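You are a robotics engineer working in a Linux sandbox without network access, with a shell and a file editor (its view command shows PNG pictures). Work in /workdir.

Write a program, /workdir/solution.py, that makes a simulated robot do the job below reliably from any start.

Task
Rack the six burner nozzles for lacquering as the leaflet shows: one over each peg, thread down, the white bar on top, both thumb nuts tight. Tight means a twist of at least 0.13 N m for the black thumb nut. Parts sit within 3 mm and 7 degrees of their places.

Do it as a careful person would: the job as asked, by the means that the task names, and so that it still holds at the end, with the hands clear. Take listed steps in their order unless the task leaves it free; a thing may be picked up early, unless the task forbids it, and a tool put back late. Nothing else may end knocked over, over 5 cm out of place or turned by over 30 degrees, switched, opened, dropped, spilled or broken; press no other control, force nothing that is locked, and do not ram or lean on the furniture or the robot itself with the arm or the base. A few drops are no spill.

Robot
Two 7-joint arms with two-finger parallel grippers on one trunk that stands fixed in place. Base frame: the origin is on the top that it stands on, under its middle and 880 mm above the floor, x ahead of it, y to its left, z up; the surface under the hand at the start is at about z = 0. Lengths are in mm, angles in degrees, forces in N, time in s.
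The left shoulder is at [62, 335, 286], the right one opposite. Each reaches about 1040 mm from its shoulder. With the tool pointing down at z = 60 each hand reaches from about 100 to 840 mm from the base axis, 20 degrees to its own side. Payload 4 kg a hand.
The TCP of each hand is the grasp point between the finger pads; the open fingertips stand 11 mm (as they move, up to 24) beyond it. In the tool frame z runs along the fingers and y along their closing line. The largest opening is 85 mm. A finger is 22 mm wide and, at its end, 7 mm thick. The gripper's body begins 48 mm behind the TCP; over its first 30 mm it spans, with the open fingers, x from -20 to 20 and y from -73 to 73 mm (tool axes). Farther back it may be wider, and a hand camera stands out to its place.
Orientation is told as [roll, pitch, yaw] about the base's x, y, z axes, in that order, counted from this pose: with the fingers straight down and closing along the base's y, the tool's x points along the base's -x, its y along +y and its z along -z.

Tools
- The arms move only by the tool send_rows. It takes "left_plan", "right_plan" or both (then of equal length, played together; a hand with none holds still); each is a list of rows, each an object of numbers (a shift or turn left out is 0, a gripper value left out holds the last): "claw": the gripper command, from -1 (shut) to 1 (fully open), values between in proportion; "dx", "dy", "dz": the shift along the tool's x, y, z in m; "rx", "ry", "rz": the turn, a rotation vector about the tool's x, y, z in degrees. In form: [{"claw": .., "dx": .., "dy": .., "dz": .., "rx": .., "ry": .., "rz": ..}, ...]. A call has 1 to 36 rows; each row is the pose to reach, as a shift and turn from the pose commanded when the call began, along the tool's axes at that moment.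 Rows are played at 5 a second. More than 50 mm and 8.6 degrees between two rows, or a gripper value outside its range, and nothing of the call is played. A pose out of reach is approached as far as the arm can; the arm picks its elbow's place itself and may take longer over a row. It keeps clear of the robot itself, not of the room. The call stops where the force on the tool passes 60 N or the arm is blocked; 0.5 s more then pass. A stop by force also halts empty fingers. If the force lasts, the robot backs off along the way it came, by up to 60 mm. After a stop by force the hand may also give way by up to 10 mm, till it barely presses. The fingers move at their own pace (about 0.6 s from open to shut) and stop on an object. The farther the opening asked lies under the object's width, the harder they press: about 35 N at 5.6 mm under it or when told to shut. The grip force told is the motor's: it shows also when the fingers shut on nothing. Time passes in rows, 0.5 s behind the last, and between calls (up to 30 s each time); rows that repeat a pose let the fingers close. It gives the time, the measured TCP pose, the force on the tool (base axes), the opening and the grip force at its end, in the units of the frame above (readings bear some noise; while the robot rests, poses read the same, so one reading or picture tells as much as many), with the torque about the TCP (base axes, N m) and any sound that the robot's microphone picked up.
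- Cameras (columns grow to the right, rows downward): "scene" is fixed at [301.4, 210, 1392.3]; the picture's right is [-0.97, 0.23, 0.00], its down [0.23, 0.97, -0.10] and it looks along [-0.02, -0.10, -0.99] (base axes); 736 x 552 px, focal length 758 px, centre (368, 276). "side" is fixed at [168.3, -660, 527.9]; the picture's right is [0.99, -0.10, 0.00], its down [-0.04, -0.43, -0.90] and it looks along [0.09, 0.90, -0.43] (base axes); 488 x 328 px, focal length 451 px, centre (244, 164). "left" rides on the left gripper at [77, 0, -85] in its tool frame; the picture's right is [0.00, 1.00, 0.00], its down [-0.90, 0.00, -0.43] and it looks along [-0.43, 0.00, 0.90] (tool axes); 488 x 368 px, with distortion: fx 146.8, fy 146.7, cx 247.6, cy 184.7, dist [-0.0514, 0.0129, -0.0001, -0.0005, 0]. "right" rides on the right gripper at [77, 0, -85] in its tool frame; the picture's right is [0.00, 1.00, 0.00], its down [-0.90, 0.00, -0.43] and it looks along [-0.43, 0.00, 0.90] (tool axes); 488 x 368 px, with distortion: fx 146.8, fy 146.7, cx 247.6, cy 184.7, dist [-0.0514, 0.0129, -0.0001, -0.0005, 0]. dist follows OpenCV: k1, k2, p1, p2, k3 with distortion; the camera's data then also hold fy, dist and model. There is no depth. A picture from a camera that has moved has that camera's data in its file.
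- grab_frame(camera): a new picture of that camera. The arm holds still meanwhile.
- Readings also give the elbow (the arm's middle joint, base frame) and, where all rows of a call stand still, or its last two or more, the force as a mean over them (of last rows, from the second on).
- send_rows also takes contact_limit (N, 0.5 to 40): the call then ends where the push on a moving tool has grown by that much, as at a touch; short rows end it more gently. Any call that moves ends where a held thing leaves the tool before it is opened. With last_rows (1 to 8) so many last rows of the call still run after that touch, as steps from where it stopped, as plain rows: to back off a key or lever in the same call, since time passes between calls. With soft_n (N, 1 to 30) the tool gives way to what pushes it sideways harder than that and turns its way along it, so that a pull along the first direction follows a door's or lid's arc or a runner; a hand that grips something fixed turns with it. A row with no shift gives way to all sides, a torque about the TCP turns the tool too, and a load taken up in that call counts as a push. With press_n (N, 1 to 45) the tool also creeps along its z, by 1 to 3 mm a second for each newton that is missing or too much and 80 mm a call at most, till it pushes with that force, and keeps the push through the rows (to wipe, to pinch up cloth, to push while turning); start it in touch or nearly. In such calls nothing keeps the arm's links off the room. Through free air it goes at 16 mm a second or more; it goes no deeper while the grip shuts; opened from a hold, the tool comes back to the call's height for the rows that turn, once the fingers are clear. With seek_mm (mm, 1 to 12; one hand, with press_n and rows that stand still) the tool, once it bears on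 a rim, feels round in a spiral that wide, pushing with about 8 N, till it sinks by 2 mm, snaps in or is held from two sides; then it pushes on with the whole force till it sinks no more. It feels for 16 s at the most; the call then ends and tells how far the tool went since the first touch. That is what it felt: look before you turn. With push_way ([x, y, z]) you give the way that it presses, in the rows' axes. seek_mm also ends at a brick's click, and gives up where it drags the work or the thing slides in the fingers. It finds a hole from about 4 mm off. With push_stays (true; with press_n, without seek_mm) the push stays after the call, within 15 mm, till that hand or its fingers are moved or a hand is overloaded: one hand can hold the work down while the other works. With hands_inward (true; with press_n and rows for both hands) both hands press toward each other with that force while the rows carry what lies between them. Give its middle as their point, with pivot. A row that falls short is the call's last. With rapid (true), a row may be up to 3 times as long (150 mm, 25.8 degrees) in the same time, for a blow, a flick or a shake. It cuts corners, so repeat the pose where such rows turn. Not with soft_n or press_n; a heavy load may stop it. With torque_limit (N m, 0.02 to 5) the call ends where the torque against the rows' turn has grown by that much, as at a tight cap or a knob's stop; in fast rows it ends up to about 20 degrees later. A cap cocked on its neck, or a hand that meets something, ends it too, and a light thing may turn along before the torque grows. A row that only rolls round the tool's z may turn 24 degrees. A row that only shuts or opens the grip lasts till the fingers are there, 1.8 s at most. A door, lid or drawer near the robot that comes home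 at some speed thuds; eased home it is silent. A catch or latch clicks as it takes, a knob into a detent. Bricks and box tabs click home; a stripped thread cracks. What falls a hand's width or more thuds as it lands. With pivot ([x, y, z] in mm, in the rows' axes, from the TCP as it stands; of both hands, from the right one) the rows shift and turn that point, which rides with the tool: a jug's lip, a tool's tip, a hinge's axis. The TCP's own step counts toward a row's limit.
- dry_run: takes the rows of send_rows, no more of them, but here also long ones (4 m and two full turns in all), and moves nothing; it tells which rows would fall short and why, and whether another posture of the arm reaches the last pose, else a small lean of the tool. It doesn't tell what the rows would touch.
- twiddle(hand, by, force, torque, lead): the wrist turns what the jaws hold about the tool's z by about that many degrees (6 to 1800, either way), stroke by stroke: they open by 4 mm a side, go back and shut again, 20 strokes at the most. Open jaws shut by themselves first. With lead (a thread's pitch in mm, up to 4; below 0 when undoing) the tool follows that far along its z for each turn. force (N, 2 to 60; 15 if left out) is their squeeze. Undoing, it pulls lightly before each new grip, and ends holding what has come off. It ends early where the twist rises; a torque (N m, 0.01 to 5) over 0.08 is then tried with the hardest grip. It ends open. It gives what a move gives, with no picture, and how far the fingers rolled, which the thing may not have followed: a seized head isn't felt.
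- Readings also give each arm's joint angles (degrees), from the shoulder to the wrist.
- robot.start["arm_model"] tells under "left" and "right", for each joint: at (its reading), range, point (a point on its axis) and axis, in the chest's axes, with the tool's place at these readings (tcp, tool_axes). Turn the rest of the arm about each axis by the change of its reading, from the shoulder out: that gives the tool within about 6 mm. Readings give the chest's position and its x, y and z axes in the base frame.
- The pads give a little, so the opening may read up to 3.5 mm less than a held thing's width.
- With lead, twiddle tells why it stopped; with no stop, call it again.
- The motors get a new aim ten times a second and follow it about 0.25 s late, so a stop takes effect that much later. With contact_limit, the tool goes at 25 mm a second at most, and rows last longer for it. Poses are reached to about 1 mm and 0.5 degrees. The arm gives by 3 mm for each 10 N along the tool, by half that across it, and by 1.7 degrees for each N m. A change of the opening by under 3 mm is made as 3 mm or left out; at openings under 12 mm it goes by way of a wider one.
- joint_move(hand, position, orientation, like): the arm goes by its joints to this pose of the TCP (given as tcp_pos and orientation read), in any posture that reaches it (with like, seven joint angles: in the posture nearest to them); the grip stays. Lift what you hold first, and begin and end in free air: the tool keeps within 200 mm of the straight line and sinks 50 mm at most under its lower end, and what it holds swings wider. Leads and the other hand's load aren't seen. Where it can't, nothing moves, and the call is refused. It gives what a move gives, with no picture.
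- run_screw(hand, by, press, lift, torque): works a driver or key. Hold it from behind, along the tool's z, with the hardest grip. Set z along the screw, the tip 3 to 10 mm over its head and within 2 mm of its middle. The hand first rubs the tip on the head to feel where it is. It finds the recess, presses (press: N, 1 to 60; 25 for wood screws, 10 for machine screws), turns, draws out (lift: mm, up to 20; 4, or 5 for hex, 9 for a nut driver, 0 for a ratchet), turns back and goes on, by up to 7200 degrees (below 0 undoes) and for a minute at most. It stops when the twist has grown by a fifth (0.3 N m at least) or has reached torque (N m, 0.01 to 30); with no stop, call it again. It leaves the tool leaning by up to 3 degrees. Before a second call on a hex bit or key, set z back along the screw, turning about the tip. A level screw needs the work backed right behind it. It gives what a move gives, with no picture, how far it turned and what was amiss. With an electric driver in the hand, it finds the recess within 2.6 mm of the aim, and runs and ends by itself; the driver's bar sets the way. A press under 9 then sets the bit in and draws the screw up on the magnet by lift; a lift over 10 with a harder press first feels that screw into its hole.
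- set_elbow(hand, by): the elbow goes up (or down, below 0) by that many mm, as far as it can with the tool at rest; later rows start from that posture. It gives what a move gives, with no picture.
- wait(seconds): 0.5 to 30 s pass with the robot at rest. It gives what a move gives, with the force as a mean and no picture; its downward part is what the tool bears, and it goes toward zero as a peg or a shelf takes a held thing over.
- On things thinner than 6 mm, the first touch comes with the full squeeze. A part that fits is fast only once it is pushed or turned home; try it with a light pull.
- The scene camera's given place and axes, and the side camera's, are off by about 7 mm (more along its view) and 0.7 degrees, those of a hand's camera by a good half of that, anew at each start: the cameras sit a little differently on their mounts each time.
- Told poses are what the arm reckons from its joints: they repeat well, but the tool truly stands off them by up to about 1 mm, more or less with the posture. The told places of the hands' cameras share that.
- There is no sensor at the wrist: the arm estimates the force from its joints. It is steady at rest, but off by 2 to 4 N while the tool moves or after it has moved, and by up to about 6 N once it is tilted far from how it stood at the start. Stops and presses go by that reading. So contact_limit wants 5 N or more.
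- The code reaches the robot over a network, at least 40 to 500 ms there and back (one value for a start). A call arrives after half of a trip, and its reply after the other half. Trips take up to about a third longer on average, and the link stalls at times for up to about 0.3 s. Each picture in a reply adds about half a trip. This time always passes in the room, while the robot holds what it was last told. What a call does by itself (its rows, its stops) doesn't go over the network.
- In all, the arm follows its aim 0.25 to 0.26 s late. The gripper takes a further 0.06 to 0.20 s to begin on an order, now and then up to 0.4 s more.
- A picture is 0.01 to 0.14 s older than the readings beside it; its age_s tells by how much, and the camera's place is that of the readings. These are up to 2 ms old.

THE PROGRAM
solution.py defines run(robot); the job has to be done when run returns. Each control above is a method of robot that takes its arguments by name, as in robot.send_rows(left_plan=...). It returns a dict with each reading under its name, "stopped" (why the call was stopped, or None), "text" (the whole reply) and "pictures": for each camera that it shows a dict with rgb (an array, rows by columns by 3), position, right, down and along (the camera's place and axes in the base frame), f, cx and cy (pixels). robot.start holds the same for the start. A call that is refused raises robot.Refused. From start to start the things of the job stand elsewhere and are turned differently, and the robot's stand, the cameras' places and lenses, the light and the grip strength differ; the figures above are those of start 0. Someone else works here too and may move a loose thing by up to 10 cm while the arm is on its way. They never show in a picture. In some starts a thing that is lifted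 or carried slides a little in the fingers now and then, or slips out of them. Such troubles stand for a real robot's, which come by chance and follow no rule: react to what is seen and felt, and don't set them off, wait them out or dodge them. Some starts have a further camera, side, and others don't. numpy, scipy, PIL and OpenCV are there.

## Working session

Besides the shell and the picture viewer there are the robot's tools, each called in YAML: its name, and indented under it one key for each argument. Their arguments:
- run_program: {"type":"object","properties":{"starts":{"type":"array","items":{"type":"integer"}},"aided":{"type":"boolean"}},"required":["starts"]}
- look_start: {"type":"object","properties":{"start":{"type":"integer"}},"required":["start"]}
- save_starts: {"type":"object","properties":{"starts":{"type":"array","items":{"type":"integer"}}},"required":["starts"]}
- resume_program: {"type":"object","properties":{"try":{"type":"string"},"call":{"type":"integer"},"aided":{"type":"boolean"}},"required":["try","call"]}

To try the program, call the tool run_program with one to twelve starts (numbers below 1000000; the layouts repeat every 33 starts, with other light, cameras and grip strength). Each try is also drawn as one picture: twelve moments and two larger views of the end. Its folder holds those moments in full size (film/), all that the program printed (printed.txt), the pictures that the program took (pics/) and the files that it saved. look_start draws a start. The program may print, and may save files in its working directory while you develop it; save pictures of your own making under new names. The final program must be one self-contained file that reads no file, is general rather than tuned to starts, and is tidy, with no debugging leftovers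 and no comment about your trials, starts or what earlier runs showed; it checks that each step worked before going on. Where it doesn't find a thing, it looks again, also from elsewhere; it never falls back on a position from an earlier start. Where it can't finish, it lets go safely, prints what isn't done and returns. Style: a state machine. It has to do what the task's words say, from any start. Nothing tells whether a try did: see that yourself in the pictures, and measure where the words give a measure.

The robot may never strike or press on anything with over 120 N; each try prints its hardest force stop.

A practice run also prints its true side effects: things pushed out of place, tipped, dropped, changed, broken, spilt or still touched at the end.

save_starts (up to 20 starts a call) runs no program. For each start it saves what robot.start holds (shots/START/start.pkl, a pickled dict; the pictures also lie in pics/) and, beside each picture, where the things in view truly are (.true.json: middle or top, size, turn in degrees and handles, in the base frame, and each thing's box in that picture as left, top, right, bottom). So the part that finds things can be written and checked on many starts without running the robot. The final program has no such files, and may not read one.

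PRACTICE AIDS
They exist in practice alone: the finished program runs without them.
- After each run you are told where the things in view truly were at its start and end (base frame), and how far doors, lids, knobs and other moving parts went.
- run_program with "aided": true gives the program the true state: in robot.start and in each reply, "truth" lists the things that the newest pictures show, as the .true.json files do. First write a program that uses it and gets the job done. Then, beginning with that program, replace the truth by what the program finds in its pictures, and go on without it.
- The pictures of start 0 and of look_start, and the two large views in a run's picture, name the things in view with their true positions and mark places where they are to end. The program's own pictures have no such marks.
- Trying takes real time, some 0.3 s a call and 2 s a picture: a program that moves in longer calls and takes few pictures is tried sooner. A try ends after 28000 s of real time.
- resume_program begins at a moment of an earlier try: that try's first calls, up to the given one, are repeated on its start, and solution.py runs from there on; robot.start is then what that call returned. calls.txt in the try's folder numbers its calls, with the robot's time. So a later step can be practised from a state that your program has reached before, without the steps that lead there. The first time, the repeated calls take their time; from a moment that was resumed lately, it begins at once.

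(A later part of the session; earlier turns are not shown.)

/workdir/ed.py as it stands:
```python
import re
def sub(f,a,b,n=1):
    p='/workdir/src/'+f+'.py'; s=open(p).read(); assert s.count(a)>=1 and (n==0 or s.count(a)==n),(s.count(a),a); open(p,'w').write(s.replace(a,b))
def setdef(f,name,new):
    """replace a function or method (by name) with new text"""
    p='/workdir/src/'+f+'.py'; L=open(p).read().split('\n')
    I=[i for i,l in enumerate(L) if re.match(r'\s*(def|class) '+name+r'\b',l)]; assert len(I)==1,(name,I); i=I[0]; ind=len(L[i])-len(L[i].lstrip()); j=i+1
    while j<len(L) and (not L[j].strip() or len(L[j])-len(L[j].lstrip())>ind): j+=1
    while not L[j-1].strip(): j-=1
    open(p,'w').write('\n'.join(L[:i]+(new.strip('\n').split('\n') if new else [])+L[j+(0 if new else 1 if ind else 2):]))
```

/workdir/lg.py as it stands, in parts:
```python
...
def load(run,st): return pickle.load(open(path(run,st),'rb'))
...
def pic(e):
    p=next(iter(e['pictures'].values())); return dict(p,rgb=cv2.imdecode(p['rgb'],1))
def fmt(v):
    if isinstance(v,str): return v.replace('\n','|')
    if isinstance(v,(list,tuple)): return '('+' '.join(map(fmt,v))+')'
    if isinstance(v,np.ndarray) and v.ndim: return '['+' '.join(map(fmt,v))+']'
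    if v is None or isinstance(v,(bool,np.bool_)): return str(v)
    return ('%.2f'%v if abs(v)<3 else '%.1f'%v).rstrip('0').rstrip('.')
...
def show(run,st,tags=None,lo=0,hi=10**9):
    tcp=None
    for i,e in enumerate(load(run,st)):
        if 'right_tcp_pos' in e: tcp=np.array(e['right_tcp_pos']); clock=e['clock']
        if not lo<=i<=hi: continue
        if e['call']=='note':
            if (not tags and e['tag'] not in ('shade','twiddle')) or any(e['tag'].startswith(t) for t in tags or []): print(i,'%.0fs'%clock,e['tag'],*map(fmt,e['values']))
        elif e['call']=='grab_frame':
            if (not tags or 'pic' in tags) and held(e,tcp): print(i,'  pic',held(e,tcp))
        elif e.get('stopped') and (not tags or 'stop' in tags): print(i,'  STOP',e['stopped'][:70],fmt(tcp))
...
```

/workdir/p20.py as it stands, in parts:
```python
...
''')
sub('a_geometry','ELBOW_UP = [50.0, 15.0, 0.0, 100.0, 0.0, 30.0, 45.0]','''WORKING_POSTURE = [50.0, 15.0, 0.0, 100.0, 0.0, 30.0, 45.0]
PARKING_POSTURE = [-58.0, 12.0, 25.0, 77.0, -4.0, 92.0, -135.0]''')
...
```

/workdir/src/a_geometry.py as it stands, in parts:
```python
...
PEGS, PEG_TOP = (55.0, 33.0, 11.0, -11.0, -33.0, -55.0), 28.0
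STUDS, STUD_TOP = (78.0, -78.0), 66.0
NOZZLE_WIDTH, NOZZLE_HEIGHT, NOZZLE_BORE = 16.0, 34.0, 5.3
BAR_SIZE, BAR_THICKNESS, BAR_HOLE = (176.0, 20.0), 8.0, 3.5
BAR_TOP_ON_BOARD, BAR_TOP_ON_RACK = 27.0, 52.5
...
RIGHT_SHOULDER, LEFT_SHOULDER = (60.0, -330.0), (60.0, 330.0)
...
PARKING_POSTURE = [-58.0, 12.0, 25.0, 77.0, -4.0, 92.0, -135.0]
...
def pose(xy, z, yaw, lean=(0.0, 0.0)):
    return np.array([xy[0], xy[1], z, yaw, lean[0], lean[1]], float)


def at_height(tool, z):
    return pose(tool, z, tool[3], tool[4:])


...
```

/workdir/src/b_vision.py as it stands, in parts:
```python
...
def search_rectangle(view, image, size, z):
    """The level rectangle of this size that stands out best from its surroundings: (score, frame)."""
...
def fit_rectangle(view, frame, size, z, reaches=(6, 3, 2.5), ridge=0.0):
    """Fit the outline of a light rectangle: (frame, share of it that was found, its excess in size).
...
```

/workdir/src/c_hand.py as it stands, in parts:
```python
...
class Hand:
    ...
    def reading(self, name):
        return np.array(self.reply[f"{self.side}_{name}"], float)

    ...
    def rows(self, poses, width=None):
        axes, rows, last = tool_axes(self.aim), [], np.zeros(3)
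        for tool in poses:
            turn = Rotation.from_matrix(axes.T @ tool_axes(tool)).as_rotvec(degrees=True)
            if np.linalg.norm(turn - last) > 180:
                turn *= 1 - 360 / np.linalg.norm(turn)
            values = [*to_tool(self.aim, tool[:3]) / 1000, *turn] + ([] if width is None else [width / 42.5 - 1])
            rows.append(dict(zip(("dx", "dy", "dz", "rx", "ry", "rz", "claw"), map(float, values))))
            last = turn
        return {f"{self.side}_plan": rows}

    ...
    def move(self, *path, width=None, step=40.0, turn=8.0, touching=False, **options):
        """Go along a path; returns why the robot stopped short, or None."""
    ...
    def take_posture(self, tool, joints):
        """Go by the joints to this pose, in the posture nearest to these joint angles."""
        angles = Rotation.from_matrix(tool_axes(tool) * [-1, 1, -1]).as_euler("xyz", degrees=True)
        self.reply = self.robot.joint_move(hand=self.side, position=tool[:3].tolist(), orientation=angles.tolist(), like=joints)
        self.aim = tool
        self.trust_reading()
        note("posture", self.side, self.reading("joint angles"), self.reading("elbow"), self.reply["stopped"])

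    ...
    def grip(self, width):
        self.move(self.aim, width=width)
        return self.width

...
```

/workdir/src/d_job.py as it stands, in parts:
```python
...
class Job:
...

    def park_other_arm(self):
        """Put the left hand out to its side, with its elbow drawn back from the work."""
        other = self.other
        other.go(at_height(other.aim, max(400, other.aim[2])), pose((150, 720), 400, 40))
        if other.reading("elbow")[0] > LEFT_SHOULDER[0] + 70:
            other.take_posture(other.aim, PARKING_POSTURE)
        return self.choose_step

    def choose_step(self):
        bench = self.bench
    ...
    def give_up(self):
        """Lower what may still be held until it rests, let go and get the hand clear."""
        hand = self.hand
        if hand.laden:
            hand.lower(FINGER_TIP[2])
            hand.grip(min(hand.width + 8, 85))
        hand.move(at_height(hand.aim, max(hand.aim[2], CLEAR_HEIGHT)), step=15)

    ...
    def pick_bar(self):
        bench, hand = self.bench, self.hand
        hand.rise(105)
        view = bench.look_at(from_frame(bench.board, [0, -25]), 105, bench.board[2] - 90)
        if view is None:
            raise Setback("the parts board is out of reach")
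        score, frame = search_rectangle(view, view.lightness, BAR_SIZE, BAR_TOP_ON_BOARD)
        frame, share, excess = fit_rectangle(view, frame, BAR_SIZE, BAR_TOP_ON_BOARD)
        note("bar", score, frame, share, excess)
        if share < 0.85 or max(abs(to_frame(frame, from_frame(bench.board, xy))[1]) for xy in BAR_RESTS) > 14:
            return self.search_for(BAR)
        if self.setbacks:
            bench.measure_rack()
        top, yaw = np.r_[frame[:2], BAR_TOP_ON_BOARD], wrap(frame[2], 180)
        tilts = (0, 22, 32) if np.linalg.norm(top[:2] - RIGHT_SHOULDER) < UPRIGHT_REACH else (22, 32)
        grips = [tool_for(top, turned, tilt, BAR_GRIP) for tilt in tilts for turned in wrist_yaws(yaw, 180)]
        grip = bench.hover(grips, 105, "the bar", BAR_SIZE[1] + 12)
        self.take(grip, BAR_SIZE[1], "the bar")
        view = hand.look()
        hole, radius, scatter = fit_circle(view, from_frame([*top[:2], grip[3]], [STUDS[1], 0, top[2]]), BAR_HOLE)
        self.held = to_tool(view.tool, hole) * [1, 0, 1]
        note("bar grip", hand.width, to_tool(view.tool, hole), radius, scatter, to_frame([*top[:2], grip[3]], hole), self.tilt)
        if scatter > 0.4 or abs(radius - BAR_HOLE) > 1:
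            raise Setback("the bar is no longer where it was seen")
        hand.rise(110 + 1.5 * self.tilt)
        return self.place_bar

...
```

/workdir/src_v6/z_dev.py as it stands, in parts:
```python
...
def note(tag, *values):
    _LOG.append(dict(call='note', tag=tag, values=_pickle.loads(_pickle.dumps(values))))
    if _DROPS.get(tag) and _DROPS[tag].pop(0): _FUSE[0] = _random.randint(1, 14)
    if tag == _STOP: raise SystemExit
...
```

```bash
cd /workdir && cp -r src src_v7 && cat > p21.py <<'E'
from ed import *
setdef('d_job','park_other_arm','''
    def park_other_arm(self):
        """Put the left hand out to its side, with its elbow drawn back from the work."""
        other, parked = self.other, pose((150, 720), 400, 40)
        stop = other.move(at_height(other.aim, max(parked[2], other.aim[2])), parked)
        if stop or other.reading("elbow")[0] > LEFT_SHOULDER[0] + 70:
            other.take_posture(parked, PARKING_POSTURE)
        return self.choose_step
''')
sub('c_hand',"[width / 42.5 - 1])","[min(width / 42.5 - 1, 1)])")
sub('d_job',"hand.grip(min(hand.width + 8, 85))","hand.grip(hand.width + 8)")
sub('a_geometry',"STUDS, STUD_TOP = (78.0, -78.0), 66.0","STUDS = (78.0, -78.0)")
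sub('d_job','''        score, frame = search_rectangle(view, view.lightness, BAR_SIZE, BAR_TOP_ON_BOARD)
        frame, share, excess = fit_rectangle(view, frame, BAR_SIZE, BAR_TOP_ON_BOARD)
        note("bar", score, frame, share, excess)
''','''        _, frame = search_rectangle(view, view.lightness, BAR_SIZE, BAR_TOP_ON_BOARD)
        frame, share, _ = fit_rectangle(view, frame, BAR_SIZE, BAR_TOP_ON_BOARD)
        note("bar", frame, share)
''')
E
python p21.py && python final.py; python lg.py 42 51 setback,stray,DROP,low,clearing,stop,posture,inspect | cut -c1-170 | head -120
```

```text
443 126 found = new.sample(points, new.likeness(part))[0] * np.maximum(ramp(change, 0.04, 0.2) * (1 - alike / 3), vacated)
450 128 """Where the outline of a lying part best covers a patch of a plan: (score, index of its middle, turn from the plan's x)."""
654 128 self.reply = self.robot.joint_move(hand=self.side, position=tool[:3].tolist(), orientation=angles.tolist(), like=joints)
864 126 if all(np.linalg.norm(grip[:2] - other[:2]) > 7 or abs(wrap(grip[2] - other[2], 180)) > 20 for other, _ in grips):
910 137 hit = hit | (box_distance(local, 0, np.divide(PLATE_SIZE, 2)) < 3) | (box_distance(local, (PLATE_GRIP, 0), (11, 46)) < 0)
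916 127 frames = [self.rack + change for change in itertools.product(range(-40, 61, 4), range(-100, 21, 4), range(-24, 25, 4))]
928 133 goal = tool_for([*corner, part.length / 2 + 2], frame[2] + (180 if frame[2] < -120 else -180), tilt - part.tumble, FINGER_CORNER)
1152 131 if score > 0.7 and box_distance(to_frame(bench.rack, xy), 0, (60, 4)) > 0 and not count_near(xy, self.tried_lying):
1200 138 goals = [tips_on([*xy, turned], 12 * (part is BAR), self.tilt) + aslant for turned in wrist_yaws(yaw, 360) + wrist_yaws(yaw, 180)]
1210 128 touch = bench.hover([tool_for([*xy, BAR_THICKNESS], facing_right(self.lying)[2], 0, FINGER_TIP)], 110, "the bar", 0)
1484 lines
== 51
4 10s posture left [-55 12.1 28.9 76.7 -5.9 92.7 -137] [107.2 408 697] None
94 94s DROP
96 96s setback the held thing left the tool (injected)
183 169s DROP
185 171s setback the held thing left the tool (injected)
299 278s DROP
301 279s setback the held thing left the tool (injected)
352 317s stray nozzle (0.7 323.9 132.4 8 152)
487 317s clearing [150.4 -22.9 -270] 82 9.4 [-215 -375]
492   STOP stopped in row 12 (right hand): the force on the tool changed by as mu [323.7 133.2 24.1]
494 382s low grip 1.1 [-0.34 0.59 0.3 -0.2 0.18 -0.09]
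496 384s low width 33.5
497   STOP stopped in row 4 (right hand): the held thing left the tool; the comma [323.9 132.7 111.3]
498 385s setback stopped in row 4 (right hand): the held thing left the tool; the commanded pose 
549 424s stray nozzle (0.6 317 280.2 8 88)
672 424s clearing [149.5 -22.1 -270] 78.2 13.2 [-215 -375]
677   STOP stopped in row 12 (right hand): the force on the tool changed by as mu [316.8 280.3 23.8]
679 487s low grip 0.8 [0.14 0.59 -0.1 -0.1 0 0]
681 488s low width 15.5
687   STOP stopped in row 11 (right hand): the force on the tool changed by as mu [149.3 -21.4 24.3]
694 512s inspect 0.92 0.18 [-5 0 542] 0.71
699   STOP stopped in row 12 (right hand): the force on the tool changed by as mu [144.6 -22.6 23.8]
701 527s low grip 0.8 [0.13 -0.41 -0.3 0 0 0]
703 528s low width 15.5
709   STOP stopped in row 11 (right hand): the force on the tool changed by as mu [149.2 -22.4 24.6]
716 548s inspect 0.92 0.19 [-2 0 362] 0.42
721   STOP stopped in row 12 (right hand): the force on the tool changed by as mu [146.9 -8 23.6]
723 561s low grip -0.25 [-0.41 0.58 -0.5 -0.11 0 -0.05]
725 562s low width 15.5
729   STOP stopped in row 11 (right hand): the force on the tool changed by as mu [146.1 3.9 32.6]
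736 584s inspect 0.56 2.15 [-8 10 278] 0.17
812 651s stray nozzle (0.52 343.8 127.9 8 164)
947 651s clearing [149.4 -21.4 -270] 74.4 9.1 [-215 -375]
951   STOP stopped in row 11 (right hand): the force on the tool changed by as mu [343.1 126.2 65]
953 716s low grip 42 [-0.49 0.01 0.7 0.1 0.07 -0.12]
955 717s low width 0
961   STOP stopped in row 11 (right hand): the force on the tool changed by as mu [336.4 121.4 62.5]
963 728s low grip 39.5 [-0.45 -0.26 -0.3 -0.2 0 0.14]
965 729s low width 0
971   STOP stopped in row 13 (right hand): the force on the tool changed by as mu [333.6 128.9 54.2]
973 740s low grip 31.2 [0.52 -0.14 -0.3 -0.1 -0.03 -0.1]
975 742s low width 0
981   STOP stopped in row 11 (right hand): the force on the tool changed by as mu [353.2 125.6 65.5]
983 752s low grip 42.5 [-0.06 0.35 0 -0.1 -0.07 0.12]
985 753s low width 0
988 756s setback the fingers couldn't take a fallen nozzle
1040 797s stray nozzle (0.52 56.3 359.1 8 12)
1169 797s clearing [149.8 -22.7 -270] 74.5 11.2 [-215 -375]
1314 797s setback the fingers couldn't take a fallen nozzle
1364 935s stray nozzle (0.49 35 353.9 8 12)
1517 935s clearing [149.5 -21.9 -270] 84.2 10.1 [-215 -375]
1662 935s setback the fingers couldn't take a fallen nozzle
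1711 1082s stray nozzle (0.45 15.3 349.3 8 12)
1852 1082s clearing [135.4 -19 -270] 84.6 9.1 [-245 -360]
1997 1082s setback the fingers couldn't take a fallen nozzle
2047 1225s stray nozzle (0.41 344.2 128.1 8 164)
2200 1225s clearing [149.7 -22.7 -270] 81.8 8 [-215 -375]
2204   STOP stopped in row 11 (right hand): the force on the tool changed by as mu [344.2 126.5 65.5]
2206 1294s low grip 42.5 [0.3 -0.19 0.6 0.1 -0.1 0.03]
2208 1295s low width 0
2214   STOP stopped in row 11 (right hand): the force on the tool changed by as mu [337.2 121.5 62.7]
2216 1306s low grip 39.7 [0.44 0.24 -0.3 -0.2 -0.08 -0.21]
2220 1310s low width 0
2228   STOP stopped in row 13 (right hand): the force on the tool changed by as mu [333.7 128.9 53.8]
2230 1322s low grip 30.8 [0.41 0.26 0 0.2 -0.07 0.12]
2232 1324s low width 0
2238   STOP stopped in row 11 (right hand): the force on the tool changed by as mu [354.1 126.7 65.4]
2240 1334s low grip 42.4 [0.24 -0.25 -0.7 0.2 0.05 0.19]
2242 1335s low width 0
2245 1338s setback the fingers couldn't take a fallen nozzle
2294 1377s stray nozzle (0.47 323.1 132.1 8 172)
2435 1377s clearing [150.6 -16.8 -270] 76.6 8.7 [-230 -360]
2439   STOP stopped in row 12 (right hand): the force on the tool changed by as mu [322.6 133.1 57.6]
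2441 1441s low grip 34.6 [0.85 0.2 0 0.2 -0.07 0.21]
2443 1442s low width 0
2450   STOP stopped in row 12 (right hand): the force on the tool changed by as mu [313.2 133.7 23.7]
2452 1459s low grip 0.7 [0.06 0.31 -0.3 -0 0.11 0.09]
2454 1461s low width 15.1
2460   STOP stopped in row 6 (right hand): the force on the tool changed by as muc [149.2 -4.8 38.8]
2473 1483s inspect 0.92 0.11 [-9 -5 542] 0.53
2478   STOP stopped in row 10 (right hand): the force on the tool changed by as mu [141.3 -21.1 23.5]
2480 1497s low grip 0.5 [-0.38 0.47 0.1 0 -0.3 -0.11]
2482 1498s low width 15.5
2488   STOP stopped in row 10 (right hand): the force on the tool changed by as mu [150.8 -16.4 24.5]
2495 1518s inspect 0.91 0.12 [-8 1 362] 0.29
2500   STOP stopped in row 12 (right hand): the force on the tool changed by as mu [142 -2.9 23.7]
2502 1529s low grip -0.15 [-0.12 -0.34 -0.1 -0.31 0.1 0.12]
2504 1531s low width 15.5
2508   STOP stopped in row 11 (right hand): the force on the tool changed by as mu [141.6 9.8 31.4]
2515 1553s inspect 0.55 2.12 [-15 11 622] 0.39
2591 1619s stray nozzle (0.43 -5.2 341.7 8 16)
2762 1619s clearing [134.9 -23.4 -270] 92.1 7.7 [-230 -375]
2907 1619s setback the fingers couldn't take a fallen nozzle
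2958 1774s stray nozzle (0.42 55 357.4 8 16)
3129 1774s clearing [135 -24.2 -270] 104.2 7.3 [-230 -375]
3274 1774s setback the fingers couldn't take a fallen nozzle
3324 1926s stray nozzle (0.35 228.6 352.3 8 92)
3471 1926s clearing [134.7 -23.3 -270] 78.6 6.5 [-230 -375]
3476   STOP stopped in row 7 (right hand): the force on the tool changed by as muc [223.2 354.3 32]
3478 1996s low grip 9 [0.22 -0.33 -0.5 0 -0.11 0.2]
3480 1998s low width 0
3487   STOP stopped in row 9 (right hand): the force on the tool changed by as muc [234 353.6 30.9]
3489 2012s low grip 7.9 [0.26 0.12 0.2 0 -0.1 0.1]
3493 2016s low width 0
3502   STOP stopped in row 9 (right hand): the force on the tool changed by as muc [237.5 347.9 31.4]
3504 2035s low grip 8.4 [0.03 0.09 -0.6 -0.1 0 0]
3506 2037s low width 0
3512   STOP stopped in row 15 (right hand): the force on the tool changed by as mu [237.4 356.5 44.2]
3514 2051s low grip 21.2 [-0.29 -0.11 -0.2 -0.1 -0.2 -0.24]
3516 2053s low width 0
3519 2055s setback the fingers couldn't take a fallen nozzle
3570 2093s stray nozzle (0.59 402.5 348.1 8 104)
3687 2093s clearing [143.9 -23.9 -270] 73.3 12.2 [-275 -330]
3697   STOP stopped in row 6 (right hand): the force on the tool changed by as muc [404 342 35.1]
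3699 2156s low grip 10.1 [-0.5 0.03 -0.3 -0.21 -0.06 -0.17]
3701 2158s low width 7.9
3714   STOP stopped in row 5 (right hand): the force on the tool changed by as muc [401.3 352 36.7]
3716 2172s low grip 11.7 [0.12 0.33 0.8 -0.2 -0.08 -0.07]
3718 2173s low width 7.9
```

```bash
cd /workdir && python lg.py 42 51 setback,stray,low,stop,posture 3718 9000 | cut -c1-150 | head -50; cat > q1.py <<'E'
from lg import *
L=load(sys.argv[1],sys.argv[2]); last={}
for i,e in enumerate(L):
    for t in e.get('truth') or []:
        if t['name'] in ('burner nozzle','black thumb nut'): continue
        k=t['name']; c=np.array(t['centre'])
        if k in last and min(np.linalg.norm(c-p) for p in last[k])>6 and i>100: print(i,k,fmt(c),t['yaw'],t['tilt'],fmt(last[k][-1]))
        if k not in last or min(np.linalg.norm(c-p) for p in last[k])>6: last.setdefault(k,[]).append(c)
E
python q1.py 42 51 | head -40
```

```text
== 51
3718 2173s low width 7.9
3736   STOP stopped in row 6 (right hand): the force on the tool changed by as muc [406.4 332.2 34.9]
3738 2190s low grip 9.9 [-0.32 -0.36 0.3 -0.3 -0.08 -0.1]
3740 2191s low width 7.9
3753   STOP stopped in row 7 (right hand): the force on the tool changed by as muc [401.3 343.1 35.7]
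3755 2206s low grip 10.7 [0.62 0.28 0.3 0.09 -0.02 -0.07]
3757 2208s low width 8.3
3760 2211s setback the fingers couldn't take a fallen nozzle
3810 2249s stray nozzle (0.58 294.2 372.2 8 72)
3949   STOP stopped in row 7 (right hand): the force on the tool changed by as muc [292.4 366.8 34.9]
3951 2312s low grip 9.9 [-0.12 0.61 -0.8 -0.29 0.01 0.02]
3955 2315s low width 7.9
3968   STOP stopped in row 7 (right hand): the force on the tool changed by as muc [295.1 376.5 35]
3970 2330s low grip 10 [0.29 0.2 0.1 0.01 0.03 0.1]
3972 2331s low width 7.9
3985   STOP stopped in row 7 (right hand): the force on the tool changed by as muc [289.4 357.2 35.1]
3987 2346s low grip 10.1 [0.37 0.42 -0.1 0.11 -0.06 0.15]
3989 2347s low width 7.9
4002   STOP stopped in row 8 (right hand): the force on the tool changed by as muc [296.3 366.2 33.4]
4004 2362s low grip 8.4 [0.16 -0.42 -0.2 -0.16 -0.05 0.25]
4006 2364s low width 7.9
4009 2367s setback the fingers couldn't take a fallen nozzle
4059 2404s stray nozzle (0.62 462.2 379.7 8 92)
4195 2404s setback the fingers couldn't take a fallen nozzle
4246 2494s stray nozzle (0.53 267.2 378.2 8 100)
4403   STOP stopped in row 8 (right hand): the force on the tool changed by as muc [268.6 372 35]
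4405 2566s low grip 10 [-0.02 -0.08 -0.2 -0.13 0.04 -0.23]
4407 2568s low width 0
4412 2574s setback a pose was out of reach
4417 2579s setback a pose was out of reach
4468 2617s stray nozzle (0.62 411.2 388.7 8 100)
4614   STOP stopped in row 7 (right hand): the force on the tool changed by as muc [413.2 376.9 35.5]
4616 2684s low grip 10.2 [0.77 0.42 0.2 0.02 -0.05 -0.28]
4618 2686s low width 7.9
4625   STOP stopped in row 7 (right hand): the force on the tool changed by as muc [416 367.1 35.3]
4627 2698s low grip 10 [0.64 0.37 -0.1 0.22 -0.07 -0.17]
4629 2700s low width 7.9
4636   STOP stopped in row 7 (right hand): the force on the tool changed by as muc [407.6 377.1 33.8]
4638 2713s low grip 8.5 [0.26 0.58 -0.8 0 -0.09 0.03]
4642 2716s low width 14.4
4643   STOP stopped in row 3 (right hand): the held thing left the tool; the comma [407.5 377.8 71.1]
4644 2717s setback stopped in row 3 (right hand): the held thing left the tool; the commanded pose 
4696 2759s stray nozzle (0.53 259.7 397.7 8 88)
4874   STOP stopped in row 4 (right hand): the force on the tool changed by as muc [260.2 392.6 106.6]
4876 2833s low grip 81.6 [-0.53 0.51 1.6 0.13 0.31 0.22]
4878 2834s low width 0
4892   STOP stopped in row 7 (right hand): the force on the tool changed by as muc [259.3 382.1 85.8]
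4894 2846s low grip 60.8 [-0.58 0.2 0.4 0.13 0.11 0.23]
4896 2847s low width 0
136 knurled ring nut [272 56 4] -84.0 0 [287 64 4]
209 knurled ring nut [257 26 4] -84.0 0 [272 56 4]
272 steel lacquering rack [193 290 33] -91.0 0 [178 289 33]
684 threaded pipe nipple [217 45 6] -74.0 90 [188 118 6]
684 threaded pipe nipple [209 56 6] -74.0 90 [217 45 6]
684 threaded pipe nipple [205 68 6] -74.0 90 [209 56 6]
684 threaded pipe nipple [202 81 6] -74.0 90 [205 68 6]
692 threaded pipe nipple [195 92 6] -75.0 90 [202 81 6]
692 threaded pipe nipple [193 105 6] -75.0 90 [195 92 6]
2217 air chamber [361 133 21] -29.0 180 [335 165 15]
2217 air chamber [367 162 21] -9.0 180 [361 133 21]
2221 air chamber [368 126 21] -29.0 180 [367 162 21]
2555 air chamber [373 164 21] -10.0 180 [368 126 21]
3512 white keeper bar [331 344 44] 9.0 20 [334 346 23]
3513 white keeper bar [334 343 38] 9.0 14 [331 344 44]
3515 white keeper bar [319 374 26] 15.0 20 [334 343 38]
3517 white keeper bar [329 361 26] 21.0 21 [319 374 26]
3517 nozzle rack parts board [341 358 10] 13.0 0 [332 370 10]
3700 white keeper bar [331 360 13] 15.0 0 [329 361 26]
3756 white keeper bar [347 402 13] -18.0 0 [331 360 13]
3756 nozzle rack parts board [353 381 10] -14.0 0 [341 358 10]
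3973 white keeper bar [349 396 13] -22.0 0 [347 402 13]
3990 nozzle rack parts board [352 375 10] -18.0 0 [353 381 10]
4005 white keeper bar [349 417 13] 6.0 0 [349 396 13]
4005 nozzle rack parts board [346 399 10] 12.0 0 [352 375 10]
4007 white keeper bar [362 419 13] 6.0 0 [349 417 13]
4007 nozzle rack parts board [360 402 10] 12.0 0 [346 399 10]
4406 nozzle rack parts board [354 401 10] 11.0 0 [360 402 10]Traceback (most recent call last):
  File "/workdir/q1.py", line 7, in <module>
    if k in last and min(np.linalg.norm(c-p) for p in last[k])>6 and i>100: print(i,k,fmt(c),t['yaw'],t['tilt'],fmt(last[k][-1]))
                                                                                             ~^^^^^^^
KeyError: 'yaw'
```

```bash
cd /workdir && python lg.py 42 37 setback,stray,low,DROP,nut,inspect,probe,clearing | cut -c1-150 | head -70
```

```text
== 37
85 74s DROP
87 75s setback the held thing left the tool (injected)
284 221s stray nozzle (0.58 333.1 5.6 8 152)
287 221s clearing [138 -74 -270] 7.7 7.7 [-245 -180]
294 238s low grip -1.7 [-0.93 0.29 -0.2 -0.2 -0.09 0.05]
296 240s low width 34
309 260s inspect 0.85 0.63 [-2 1 538] 0.99
316 272s low grip 0.7 [0.33 -0.34 -0.4 -0.2 0.1 -0.1]
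318 274s low width 15.6
331 290s inspect 0.88 0.65 [3 1 362] 0.94
338 301s low grip 0.15 [-0.6 -0.04 0 0.11 -0.1 0.05]
340 302s low width 15.6
351 322s inspect 0.57 2.37 [-2 14 590] 0.26
408 367s DROP
410 368s setback the held thing left the tool (injected)
453 401s stray bar (0.71 318.3 19.4 18 132)
460 417s low grip -3.6 [0.62 0.2 0 0.2 -0.07 -0.07]
462 418s low width 20.8
513 464s nuts ([456.7 78.8 2.24] [367 94.1 2.22] [446.7 19.1 0.76])
518 467s nut hover [-1.23 -0.57 0] 1.11 -100
522 471s probe 22
529 477s nut grip 22 [0.15 0.1 14.7] [-0.61 -0.23 14.2] 1.1
545 481s DROP
547 483s setback the held thing left the tool (injected)
558 490s nuts ([387.8 36.6 1.97] [470.6 71.2 1.58] [446.7 19.1 0.77])
563 494s nut hover [-0.16 -0.5 0] 1.32 -55
567 498s probe 22
574 503s nut grip 22 [0.04 0.25 14.5] [0.01 -0.07 14.5] 0.9
592 514s nut touch -0.4 [0.2 0.1 0.4]
607 525s nuts ([470.6 71.2 1.57] [447.1 24.6 0.73])
612 528s nut hover [-4 0.6 0] 0.53 -100
613 528s setback a nut is no longer where it was seen
623 535s nuts ([470.6 71.2 1.61] [446.2 19.2 0.79])
628 538s nut hover [-3.8 0.52 0] 0.62 -100
629 538s setback a nut is no longer where it was seen
639 546s nuts ([471.2 71.7 1.52] [446.7 19.1 0.81])
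644 550s nut hover [-4.3 0.68 0] 0.57 -100
645 550s setback a nut is no longer where it was seen
655 557s nuts ([470.7 71.7 1.6] [446.2 19.2 0.78])
660 561s nut hover [-3.9 0.83 0] 0.59 -100
661 561s setback a nut is no longer where it was seen
671 568s nuts ([471.1 71.2 1.52] [446.6 18.6 0.74])
676 572s nut hover [-4.4 1.01 0] 0.55 -100
677 572s setback a nut is no longer where it was seen
687 578s nuts ([471.2 71.7 1.55] [446.8 19.6 0.73])
692 582s nut hover [-3.6 0.56 0] 0.55 -100
693 582s setback a nut is no longer where it was seen
703 589s nuts ([470.6 71.2 1.54] [447.2 25.1 0.75])
708 592s nut hover [-4 1.09 0] 0.62 -100
709 592s setback a nut is no longer where it was seen
719 599s nuts ([471.2 71.7 1.5] [446.7 19.1 0.74])
724 603s nut hover [-3.6 0.42 0] 0.46 -100
725 603s setback a nut is no longer where it was seen
735 611s nuts ([470.6 71.2 1.46] [446.2 19.2 0.76])
740 614s nut hover [-2.94 0.48 0] 0.67 -100
744 618s probe 0
750 622s clearing [138.1 -72.2 -270] 8.8 8.8 [-245 -180]
757 635s low grip 9 [0.56 0.22 -0.5 0.1 0.21 0.02]
759 636s low width 16.4
772 655s inspect 11.7 180 [-1.5 24.5 270]
825 672s nut hover [3.3 -3.3 0] 0.7 -40
826 672s setback a nut is no longer where it was seen
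836 680s nuts ([445.1 27.5 0.73])
840 682s nuts ([356.9 48.6 0.85])
844 683s nuts ()
880 710s stray nut (0.55 140.2 -48.6 11 176)
884 714s stray close 13 [138.2 -48.6 180] 90
887 714s clearing [131 -75.7 -282] 38.2 38.2 [-245 -180]
894 728s low grip 0.1 [-0.47 0.39 -0.4 -0.3 -0.2 0.1]
```

```bash
cd /workdir && python lg.py 42 55 setback,stray,low,DROP,nut,inspect,probe,clearing | cut -c1-150 | head -60
```

```text
== 55
87 69s DROP
89 70s setback the held thing left the tool (injected)
287 195s stray nozzle (0.6 175.5 119.7 8 172)
350 195s clearing [129.8 -67.6 -270] 5.9 1.27 [-245 -270]
357 220s low grip 0.3 [0.24 -0.07 -0.3 0 -0.07 0.21]
359 222s low width 15.6
372 238s inspect 0.9 0.27 [-2 1 366] 0.78
379 248s low grip 0.05 [-0.53 0.16 0.2 0.16 -0.01 0.08]
381 249s low width 15.6
392 269s inspect 0.5 2.23 [-7 13 602] 0.07
447 310s DROP
449 312s setback the held thing left the tool (injected)
493 343s nuts ([316.6 239.3 2.08] [407.5 243.3 2.04] [410.1 183.9 0.75])
498 346s nut hover [-0.68 -1.2 0] 0.96 -87.5
502 350s probe 22
509 355s nut grip 22 [-0.02 -0.9 15.4] [-0.76 -0.03 14.9] 0.75
513 360s DROP
515 362s setback the held thing left the tool (injected)
526 368s nuts ([407 243.3 1.91] [410 186.4 0.7])
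531 372s nut hover [-1.15 -0.46 0] 1.03 -87.5
535 375s probe 22
542 381s nut grip 22 [0.01 -0.25 15.5] [-0.62 -0.06 15] 0.82
548 389s nut touch 15.7 [-1.5 -0.4 2.7]
563 400s nuts ([409.7 192.9 0.75])
567 401s nuts ([317.9 197.4 0.92])
571 403s nuts ()
607 428s stray nut (0.26 197.4 213 11 12)
611 431s stray close 7.7 [189.4 217 0] 90
638 431s clearing [130.8 -68.8 -270] 5.6 3.5 [-245 -270]
645 449s low grip 10.5 [0.36 0.28 -0.6 0.2 -0.3 0.2]
647 451s low width 0
655 463s low grip 52.4 [0.22 -0.79 -0.7 -0.2 0.01 0.22]
657 464s low width 0
665 475s low grip 51.7 [0.26 0.18 -0.8 -0.1 0.1 -0]
667 476s low width 0
675 486s low grip 51.8 [0.26 -0.42 -0.2 -0.2 -0 -0.2]
677 487s low width 0
680 490s setback the fingers couldn't take a fallen nut
690 495s nuts ([408.3 269.7 0.82] [410.1 183.7 0.75])
694 497s nuts ([318.3 198.7 0.98] [405.3 269.5 0.92])
698 499s nuts ([347.4 267 1.07] [438.3 271 0.84] [412.8 269.9 0.76])
734 524s stray nut (0.24 231.2 110 11 84)
738 526s stray close 17 [221.7 113 0] 180
765 526s clearing [130 -68.3 -270] 5.5 3.3 [-245 -270]
772 542s low grip 10.6 [-0.17 0.42 -0.4 -0.2 -0.1 0.1]
774 544s low width 21.7
787 566s inspect 19.1 180 [-32 -2.5 270]
840 581s nut hover [-4.1 -0.53 0] 0.74 -27.5
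841 581s setback a nut is no longer where it was seen
851 588s nuts ([410.3 183.2 0.69])
855 590s nuts ([318.6 198.2 0.92] [407 270.1 0.64])
859 591s nuts ([344.1 267.4 0.76])
895 616s stray nut (0.42 53.9 -93.5 11 176)
911 624s stray close 6.6 [55.4 -90.5 90] 90
974 624s clearing [129.3 -21.3 -270] 24 3.3 [-245 -225]
980 643s low grip 43.1 [0.09 0.35 0.3 0 -0.1 0.39]
982 644s low width 0
991 657s low grip -0.2 [-0.46 -0.23 0.3 0.1 -0.1 0.2]
993 658s low width 0
```

```bash
cd /workdir && cat > q2.py <<'E'
from lg import *
for p in sorted(glob.glob('/workdir/runs/*/log.pkl')):
    try: L=pickle.load(open(p,'rb'))
    except Exception as x: continue
    tag=None
    for i,e in enumerate(L):
        if not isinstance(e,dict): break
        if e.get('call')=='note': tag=(e['tag'],i)
        if 'left the tool' in (e.get('stopped') or '') and not any(x.get('tag')=='DROP' for x in L[max(0,i-2):i+2]):
            kw=e['kw']; print(p.split('/')[3],i,tag,fmt(np.array(e['right_tcp_pos'])),e['stopped'][11:17],len(kw.get('right_plan',[])),[k for k in kw if k!='right_plan'])
E
timeout 550 python q2.py
```

```text
013_start2 257 ('stroke', 253) [227.3 65.6 86.5] row 3  8 []
013_start2 307 ('stroke', 303) [227.1 64.5 80.5] row 2  8 []
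013_start2 312 ('stroke', 308) [226.5 63.7 79.3] row 2  8 []
013_start2 322 ('stroke', 318) [225.2 63.7 80.4] row 3  8 []
013_start2 471 ('stroke', 467) [232.2 218.5 82.3] row 2  5 []
013_start2 486 ('stroke', 482) [232.1 218.3 80.8] row 1  5 []
013_start4 272 ('stroke', 268) [246.9 -42.4 84.8] row 2  8 []
013_start4 416 ('stroke', 412) [243.5 112.1 83.2] row 3  8 []
013_start5 518 ('stroke', 514) [216.3 247 81.6] row 5  5 []
013_start5 528 ('stroke', 524) [216.4 247.2 82.5] row 5  5 []
014_start8 77 ('grip', 76) [337.8 151.7 109.6] row 4  4 []
018_start29 84 ('grip', 83) [315.7 24.9 125] row 4  4 []
021_start21 85 ('grip', 82) [249.3 61 125.1] row 2  2 []
021_start28 112 ('grip', 111) [357.1 17 125] row 4  4 []
021_start9 180 ('grip', 177) [202 184.5 125.3] row 6  6 []
022_start7 267 ('grip', 266) [331 68.2 123.7] row 4  4 []
022_start7 756 ('low width', 755) [133.2 -35.7 110.3] row 4  4 []
022_start7 947 ('low width', 944) [144.9 -110 110.5] row 1  8 []
022_start7 1174 ('low width', 1173) [339.4 75.7 105.1] row 4  4 []
029_start21 369 ('low width', 366) [160.5 66.4 110.5] row 16 18 []
029_start21 604 ('low width', 603) [173.6 -84.6 64.5] row 13 25 []
029_start29 55 ('grip', 54) [342.4 61.1 104.7] row 3  3 []
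029_start29 396 ('low width', 393) [279.9 61.6 110.2] row 8  19 []
029_start29 533 ('low width', 532) [133.3 32.9 65.3] row 4  26 []
029_start29 613 ('low width', 612) [128.9 29.8 104.2] row 4  4 []
029_start29 702 ('low width', 699) [129.3 111.5 110.3] row 17 17 []
029_start29 830 ('low width', 827) [127.8 -8.2 69.7] row 18 23 []
029_start29 926 ('low width', 925) [125.5 23.3 65.6] row 6  26 []
029_start8 355 ('low width', 352) [146.7 -2.3 110.4] row 11 14 []
029_start8 436 ('low width', 435) [184.3 93.8 100.8] row 4  4 []
029_start8 544 ('low width', 541) [135.8 -55.8 70] row 11 23 []
029_start8 661 ('low width', 660) [136.4 62.1 65.2] row 8  26 []
030_start11 84 ('grip', 81) [266.6 104.2 111.3] row 6  8 []
030_start28 298 ('low width', 295) [122.5 -34.8 109.4] row 16 16 []
030_start28 869 ('low width', 868) [135.3 -55.3 65.6] row 5  26 []
030_start7 721 ('low width', 720) [147.9 -74 65.1] row 19 26 []
035_start18 1480 ('low width', 1479) [146.5 -8.9 80.2] row 5  26 []
035_start28 1539 ('low grip', 1538) [165 2.2 34.5] row 1  1 []
035_start28 2986 ('low width', 2985) [219.3 -34.7 55.1] row 2  4 []
035_start3 444 ('low width', 443) [412.9 47.6 110.3] row 4  4 []
035_start3 575 ('low width', 574) [136.5 -37.6 80.3] row 19 26 []
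035_start3 859 ('grip', 856) [163.4 0.5 107.5] row 5  15 []
035_start6 909 ('low width', 908) [126.6 -16.5 68.7] row 1  1 []
035_start7 56 ('grip', 53) [341.8 113.2 105.7] row 1  3 []
035_start7 608 ('low width', 607) [289.3 77.7 110.2] row 4  4 []
035_start7 686 ('low width', 681) [135.1 -54.6 50.6] row 12 14 ['contact_limit']
035_start9 118 ('grip', 115) [253.3 245.1 113] row 13 17 []
035_start9 644 ('low width', 643) [317.8 304.2 109.8] row 3  3 []
035_start9 725 ('bar grip', 722) [334.5 313.1 110.5] row 1  12 []
035_start9 3795 ('low grip', 3794) [230.7 -90.4 33.9] row 1  1 []
036_start41 206 ('low width', 203) [208.3 64.7 110.1] row 4  24 []
036_start41 417 ('low width', 416) [137 13.6 79.8] row 26 26 []
036_start47 164 ('grip', 161) [308.1 82.2 111.6] row 12 19 []
037_start56 281 ('setback', 278) [379.8 160 105.1] row 12 12 []
039_start63 137 ('grip', 134) [337.2 141 108.8] row 5  13 []
039_start63 199 ('grip', 196) [407.3 74.2 107.2] row 5  19 []
042_start50 227 ('grip', 226) [287.6 212 104.6] row 3  3 []
042_start50 881 ('low width', 876) [111.5 96.3 88.5] row 4  15 ['contact_limit']
042_start50 1022 ('low width', 1019) [109.6 96.5 69.3] row 4  21 []
042_start51 497 ('low width', 496) [323.9 132.7 111.3] row 4  4 []
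042_start51 4643 ('low width', 4642) [407.5 377.8 71.1] row 3  4 []
```

```bash
cd /workdir && python lg.py 42 45 setback,stray,low,DROP,inspect,clearing,set | cut -c1-130 | head -70; cat > q3.py <<'E'
from lg import *
# q3.py RUN START i1,i2.. : picture nearest before each index
L=load(sys.argv[1],sys.argv[2]); ims=[]
for k in map(int,sys.argv[3].split(',')):
    i=max(j for j in range(k+1) if L[j]['call']=='grab_frame'); im=pic(L[i])['rgb'][:,:,::-1].copy(); cv2.putText(im,str(i),(5,20),0,.6,(0,255,255),2); ims.append(im[:260])
while len(ims)%3: ims.append(ims[0]*0)
cv2.imwrite('/workdir/v/q.png',np.vstack([np.hstack(ims[i:i+3]) for i in range(0,len(ims),3)]))
E
cat > q4.py <<'E'
from lg import *
# nozzles' truth when changed
L=load(sys.argv[1],sys.argv[2]); lo,hi=map(int,sys.argv[3:5]); last=[]
for i,e in enumerate(L):
    T=[t for t in e.get('truth') or [] if t['name']==(sys.argv[5] if len(sys.argv)>5 else 'burner nozzle')]
    new=[t for t in T if not any(np.linalg.norm(np.array(t['centre'])-p)<3 for p in last[-40:])]
    last+=[np.array(t['centre']) for t in new]
    if new and lo<=i<=hi: print(i,fmt(np.array(e.get('right_tcp_pos',[0]))),e.get('right_gripper_width'),' '.join('%s t%d y%d'%(t['centre'],t['tilt'],t['yaw']) for t in new))
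E
python q4.py 42 51 0 960
```

```text
== 45
84 64s DROP
86 65s setback the held thing left the tool (injected)
173 121s DROP
175 122s setback the held thing left the tool (injected)
264 183s DROP
266 184s setback the held thing left the tool (injected)
318 211s stray nozzle (0.7 309.3 -108.7 8 88)
351 211s clearing [133.3 -46.5 -270] 50.2 6.9 [-230 -165]
357 226s low grip 20.7 [0.05 -0.04 -0.2 -0.2 -0.1 0.1]
359 227s low width 0
368 241s low grip -1.8 [0.35 0.03 -0.4 0.2 0 0]
370 242s low width 34.1
377 254s set down [0.49 -0.12 -1.1 0.1 -0.2 -0] [-0.7 0.1 1.7] 34.1
383 260s inspect 0.89 0.13 [2 0 362] 0.57
390 268s low grip 10.3 [-0.24 0.87 0.8 0.12 0.42 -0.61]
393 270s settle [0.76 0.17 3.3 -0.26 -0.3 -0]
394 270s low width 0
397 273s settle [0.46 0.37 3.7 -0.16 -0.39 -0.23]
402 276s inspect 0.89 0.21 [15 1 362] 0.45
408 283s low grip 26.4 [0.16 -0.13 0.3 -0.26 0.3 0.02]
410 284s low width 0
416 288s inspect 0.89 0.2 [15 1 362] 0.43
422 294s low grip 27 [0.36 -0.33 -0.1 -0.25 0.29 0.16]
424 296s low width 0
430 300s inspect 0.89 0.21 [15 0 362] 0.7
436 306s low grip 25.9 [-0.64 0.27 0.6 0.1 0.1 -0.08]
438 308s low width 0
444 312s inspect 0.9 0.19 [15 1 362] 0.44
450 318s low grip 27.8 [-0.14 -0.63 -0.3 -0.05 -0.3 -0.04]
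452 320s low width 0
458 324s inspect 0.89 0.23 [15 1 362] 0.37
464 330s low grip 27.1 [0.36 -0.03 0.7 -0.1 -0 0.09]
466 331s low width 0
472 336s inspect 0.9 0.23 [15 1 362] 0.37
478 342s low grip 28.1 [-0.14 -0.13 -0.2 0.11 -0.1 0.05]
480 343s low width 0
486 348s inspect 0.89 0.19 [15 1 362] 0.5
492 354s low grip 27.9 [0.06 -0.03 -0.6 -0.14 -0.21 0.33]
494 355s low width 0
500 359s inspect 0.89 0.23 [15 1 362] 0.44
506 365s low grip 27.4 [0.06 -0.63 0.2 0.01 -0.1 0.14]
508 366s low width 0
514 371s inspect 0.89 0.19 [15 1 362] 0.52
520 377s low grip 27.2 [-0.24 -0.63 0.1 -0.05 -0.1 -0.03]
522 378s low width 0
528 382s setback a fallen nozzle couldn't be stood up
580 413s stray nozzle (0.68 148.8 -46.2 8 88)
613 413s clearing [134.8 -47 -270] 57.4 8.4 [-230 -165]
620 429s low grip 0.4 [0.08 0.02 0.1 0.1 -0.09 0.2]
622 430s low width 15.6
629 437s set down [0.22 0.67 0.7 -0.2 0.2 -0.1] [-1.5 -0.9 1.2] 15.6
635 445s inspect 0.87 0.17 [0 2 362] 0.3
642 453s low grip 6.9 [-0.12 -0.34 -0.1 -0.01 0 -0.14]
644 454s low width 15.6
649 466s set down [0.12 0.13 0.19 -0.14 -0.01 0.18] [-2.3 0.3 0.5] 15.6
655 474s inspect 0.59 2.36 [-2 11 554] 0.6
733 521s stray nozzle (0.54 339.9 9 8 28)
748 521s clearing [121.1 -30.1 -270] 17.2 8.9 [-245 -150]
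755 538s low grip 0.2 [0.07 -0.3 -0.6 0.2 0 0]
757 539s low width 15.6
764 551s set down [0.04 0.51 0.6 0 -0.2 -0.1] [-1.8 0.6 0.9] 15.6
770 558s inspect 0.85 0.32 [-3 1 538] 1.01
777 571s low grip 0.4 [-0.16 0.11 0.3 -0.1 -0.11 -0.2]
779 572s low width 15.6
786 583s set down [0.54 0.41 0.3 0 0 0.2] [-1.1 0.4 0.8] 15.6
792 587s inspect 0.83 0.2 [-1 1 362] 0.56
799 596s low grip -0.25 [-0.2 0 0.2 -0.06 -0.09 -0.17]
801 598s low width 15.6
806 609s set down [0.24 0.07 0.19 -0.06 0.1 -0.04] [-1.5 -0.5 2.2] 15.6
0 [374.9 29 308.4] 85.3 [284.0, 186.0, 17.0] t0 y-83 [293.0, 165.0, 17.0] t0 y-84 [279.0, 262.0, 17.0] t0 y32 [295.0, 130.0, 17.0] t0 y-170 [331.0, 271.0, 17.0] t0 y114 [415.0, 185.0, 17.0] t0 y149
64 [279.1 262.1 104.4] 15.5 [279.0, 262.0, 77.0] t1 y32
66 [190.8 236.4 115.5] 15.5 [191.0, 236.0, 88.0] t1 y32
67 [191.5 236.4 91.2] 15.5 [192.0, 236.0, 64.0] t1 y32
68 [191.3 236.3 54.9] 15.5 [191.0, 236.0, 28.0] t1 y32
91 [283.8 186.1 105.4] 15.5 [284.0, 186.0, 78.0] t1 y-82
93 [185.7 257.5 114.8] 33.5 [302.0, 277.0, 8.0] t89 y13
95 [185.7 257.5 115] 0.0 [317.0, 280.0, 8.0] t89 y-176
155 [333 271.2 105.3] 15.5 [333.0, 271.0, 78.0] t1 y116
157 [186.2 257.8 115.6] 15.5 [186.0, 258.0, 88.0] t1 y56
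158 [185.8 257.4 91.1] 15.5 [186.0, 257.0, 63.0] t1 y56
159 [185.8 256.9 55.3] 15.5 [186.0, 257.0, 28.0] t1 y56
182 [292.4 164.1 105.4] 34.6 [325.0, 134.0, 8.0] t89 y-124
244 [294.8 130.7 105.2] 15.8 [295.0, 131.0, 77.0] t1 y-170
246 [181.6 276.7 114.8] 15.8 [181.0, 277.0, 86.0] t1 y-111
247 [181.5 276.7 91.5] 15.8 [181.0, 277.0, 63.0] t1 y-111
248 [180.7 277.5 56.1] 15.8 [181.0, 278.0, 28.0] t1 y-111
272 [191.6 245 20.9] 60.1 [193.0, 279.0, 28.0] t0 y-126 [192.0, 257.0, 28.0] t0 y41
296 [414.5 183.4 105] 15.5 [415.0, 185.0, 77.0] t1 y149
298 [329 229.3 109.3] 34.6 [350.0, 195.0, 50.0] t89 y175
503 [191.1 213.7 125.6] 47.5 [341.0, 131.0, 8.0] t89 y76
684 [149.3 -21.8 109.2] 15.5 [150.0, -22.0, 94.0] t85 y-179
685 [149.5 -21.7 105.9] 15.5 [149.0, -22.0, 91.0] t85 y-179
686 [149 -21.5 36] 15.5 [149.0, -22.0, 21.0] t85 y-179
687 [149.3 -21.4 24.3] 15.5 [149.0, -22.0, 9.0] t85 y-179
689 [149.3 -21.4 24.3] 29.2 [143.0, -22.0, 8.0] t89 y-179
704 [144.1 -22.8 70.2] 15.5 [144.0, -22.0, 53.0] t89 y-177
706 [149.4 -22.2 69.5] 15.5 [149.0, -23.0, 53.0] t89 y1
726 [146.3 3.6 79.9] 15.5 [147.0, -13.0, 64.0] t1 y-145
728 [146 3.7 41.9] 15.5 [147.0, -13.0, 27.0] t1 y-145
729 [146.1 3.9 32.6] 15.5 [147.0, -12.0, 17.0] t1 y-145
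757 [146 -12.8 105.6] 15.8 [146.0, -13.0, 78.0] t1 y-145
759 [192.2 301.8 115.3] 15.8 [192.0, 302.0, 87.0] t1 y-145
760 [193 301.6 91.2] 15.8 [193.0, 301.0, 63.0] t1 y-145
761 [192.9 301.6 55.7] 15.5 [193.0, 301.0, 28.0] t1 y-145
```

```bash
cd /workdir && python lg.py 42 45 setback,stray,low,DROP,inspect,clearing 806 1700 | cut -c1-110 | head -50; python q4.py 42 45 0 1700 | grep -v ' t[01] ' | head -40; python q3.py 42 45 310,316,402,900,905,910
```

```text
== 45
812 617s inspect 0.51 2.21 [-3 17 550] 0.46
891 662s stray nozzle (0.37 31.9 -30.5 8 12)
924 662s clearing [133.4 -46.3 -270] 51.2 6.5 [-230 -165]
1069 662s setback the fingers couldn't take a fallen nozzle
1120 704s stray nozzle (0.26 -5.3 -86.2 8 112)
1121 704s setback a nozzle is missing
1174 732s stray nozzle (0.23 219.1 92.5 8 168)
1175 732s setback a nozzle is missing
1228 759s stray nozzle (0.23 212.5 49.3 8 0)
1229 759s setback a nozzle is missing
1281 788s stray nozzle (0.21 219 91.5 8 160)
1282 788s setback a nozzle is missing
1334 814s stray nozzle (0.22 212.3 49.3 8 4)
1335 814s setback a nozzle is missing
1388 844s stray nozzle (0.23 219 92.5 8 168)
1389 844s setback a nozzle is missing
1442 874s stray nozzle (0.23 219.7 95.7 8 0)
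1443 874s setback a nozzle is missing
1495 901s stray nozzle (0.22 219.8 95.3 8 176)
1496 901s setback a nozzle is missing
1548 930s stray nozzle (0.23 219.9 95.2 8 176)
1549 930s setback a nozzle is missing
1601 958s stray nozzle (0.23 219.7 95 8 176)
1602 958s setback a nozzle is missing
1655 985s stray nozzle (0.24 211.8 48.8 8 4)
1656 985s setback a nozzle is missing
83 [243.6 -0.6 109.5] 34.3 [340.0, 8.0, 8.0] t91 y-79
172 [309 -150.8 105.6] 33.5 [309.0, -110.0, 8.0] t89 y-175
263 [326.1 -55 109.4] 33.5 [361.0, -94.0, 40.0] t36 y138
371 [308.7 -108.8 110] 34.1 [308.0, -109.0, 95.0] t89 y-175
373 [133.2 -46.3 109.4] 34.1 [133.0, -47.0, 94.0] t89 y-174
374 [133.3 -46.4 105.8] 34.1 [133.0, -47.0, 91.0] t89 y-174
375 [133.6 -46.4 36] 34.1 [133.0, -47.0, 21.0] t89 y-174
376 [133.8 -46.6 22.9] 34.1 [133.0, -47.0, 8.0] t89 y-174
378 [133.9 -46.5 22.9] 48.1 [136.0, -47.0, 8.0] t89 y-4
395 [135.3 -32.8 38.9] 29.6 [149.0, -46.0, 8.0] t89 y0
623 [148.7 -46.4 70.3] 15.6 [149.0, -46.0, 53.0] t89 y-3
625 [134.5 -47.1 69.8] 15.6 [135.0, -47.0, 53.0] t89 y-1
645 [134.4 -19.3 79.8] 15.6 [135.0, -44.0, 66.0] t2 y-179
647 [134.3 -19.1 42] 15.6 [135.0, -44.0, 29.0] t2 y-179
648 [134 -19 30.5] 15.6 [135.0, -43.0, 17.0] t2 y-179
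758 [339.9 9.2 109.8] 15.6 [339.0, 9.0, 93.0] t89 y-52
760 [120.9 -30.2 110.7] 15.6 [121.0, -31.0, 94.0] t90 y7
761 [121.2 -29.9 106] 15.6 [121.0, -31.0, 89.0] t90 y6
762 [120.6 -29.7 35.9] 15.6 [121.0, -31.0, 19.0] t89 y12
763 [121.1 -29.6 24.6] 15.6 [121.0, -31.0, 8.0] t89 y10
778 [117.8 -29.2 24.6] 15.6 [118.0, -30.0, 8.0] t89 y175
780 [117.6 -29.5 71] 15.6 [118.0, -30.0, 54.0] t89 y175
782 [121 -29.6 69.8] 15.6 [121.0, -30.0, 53.0] t89 y-3
```

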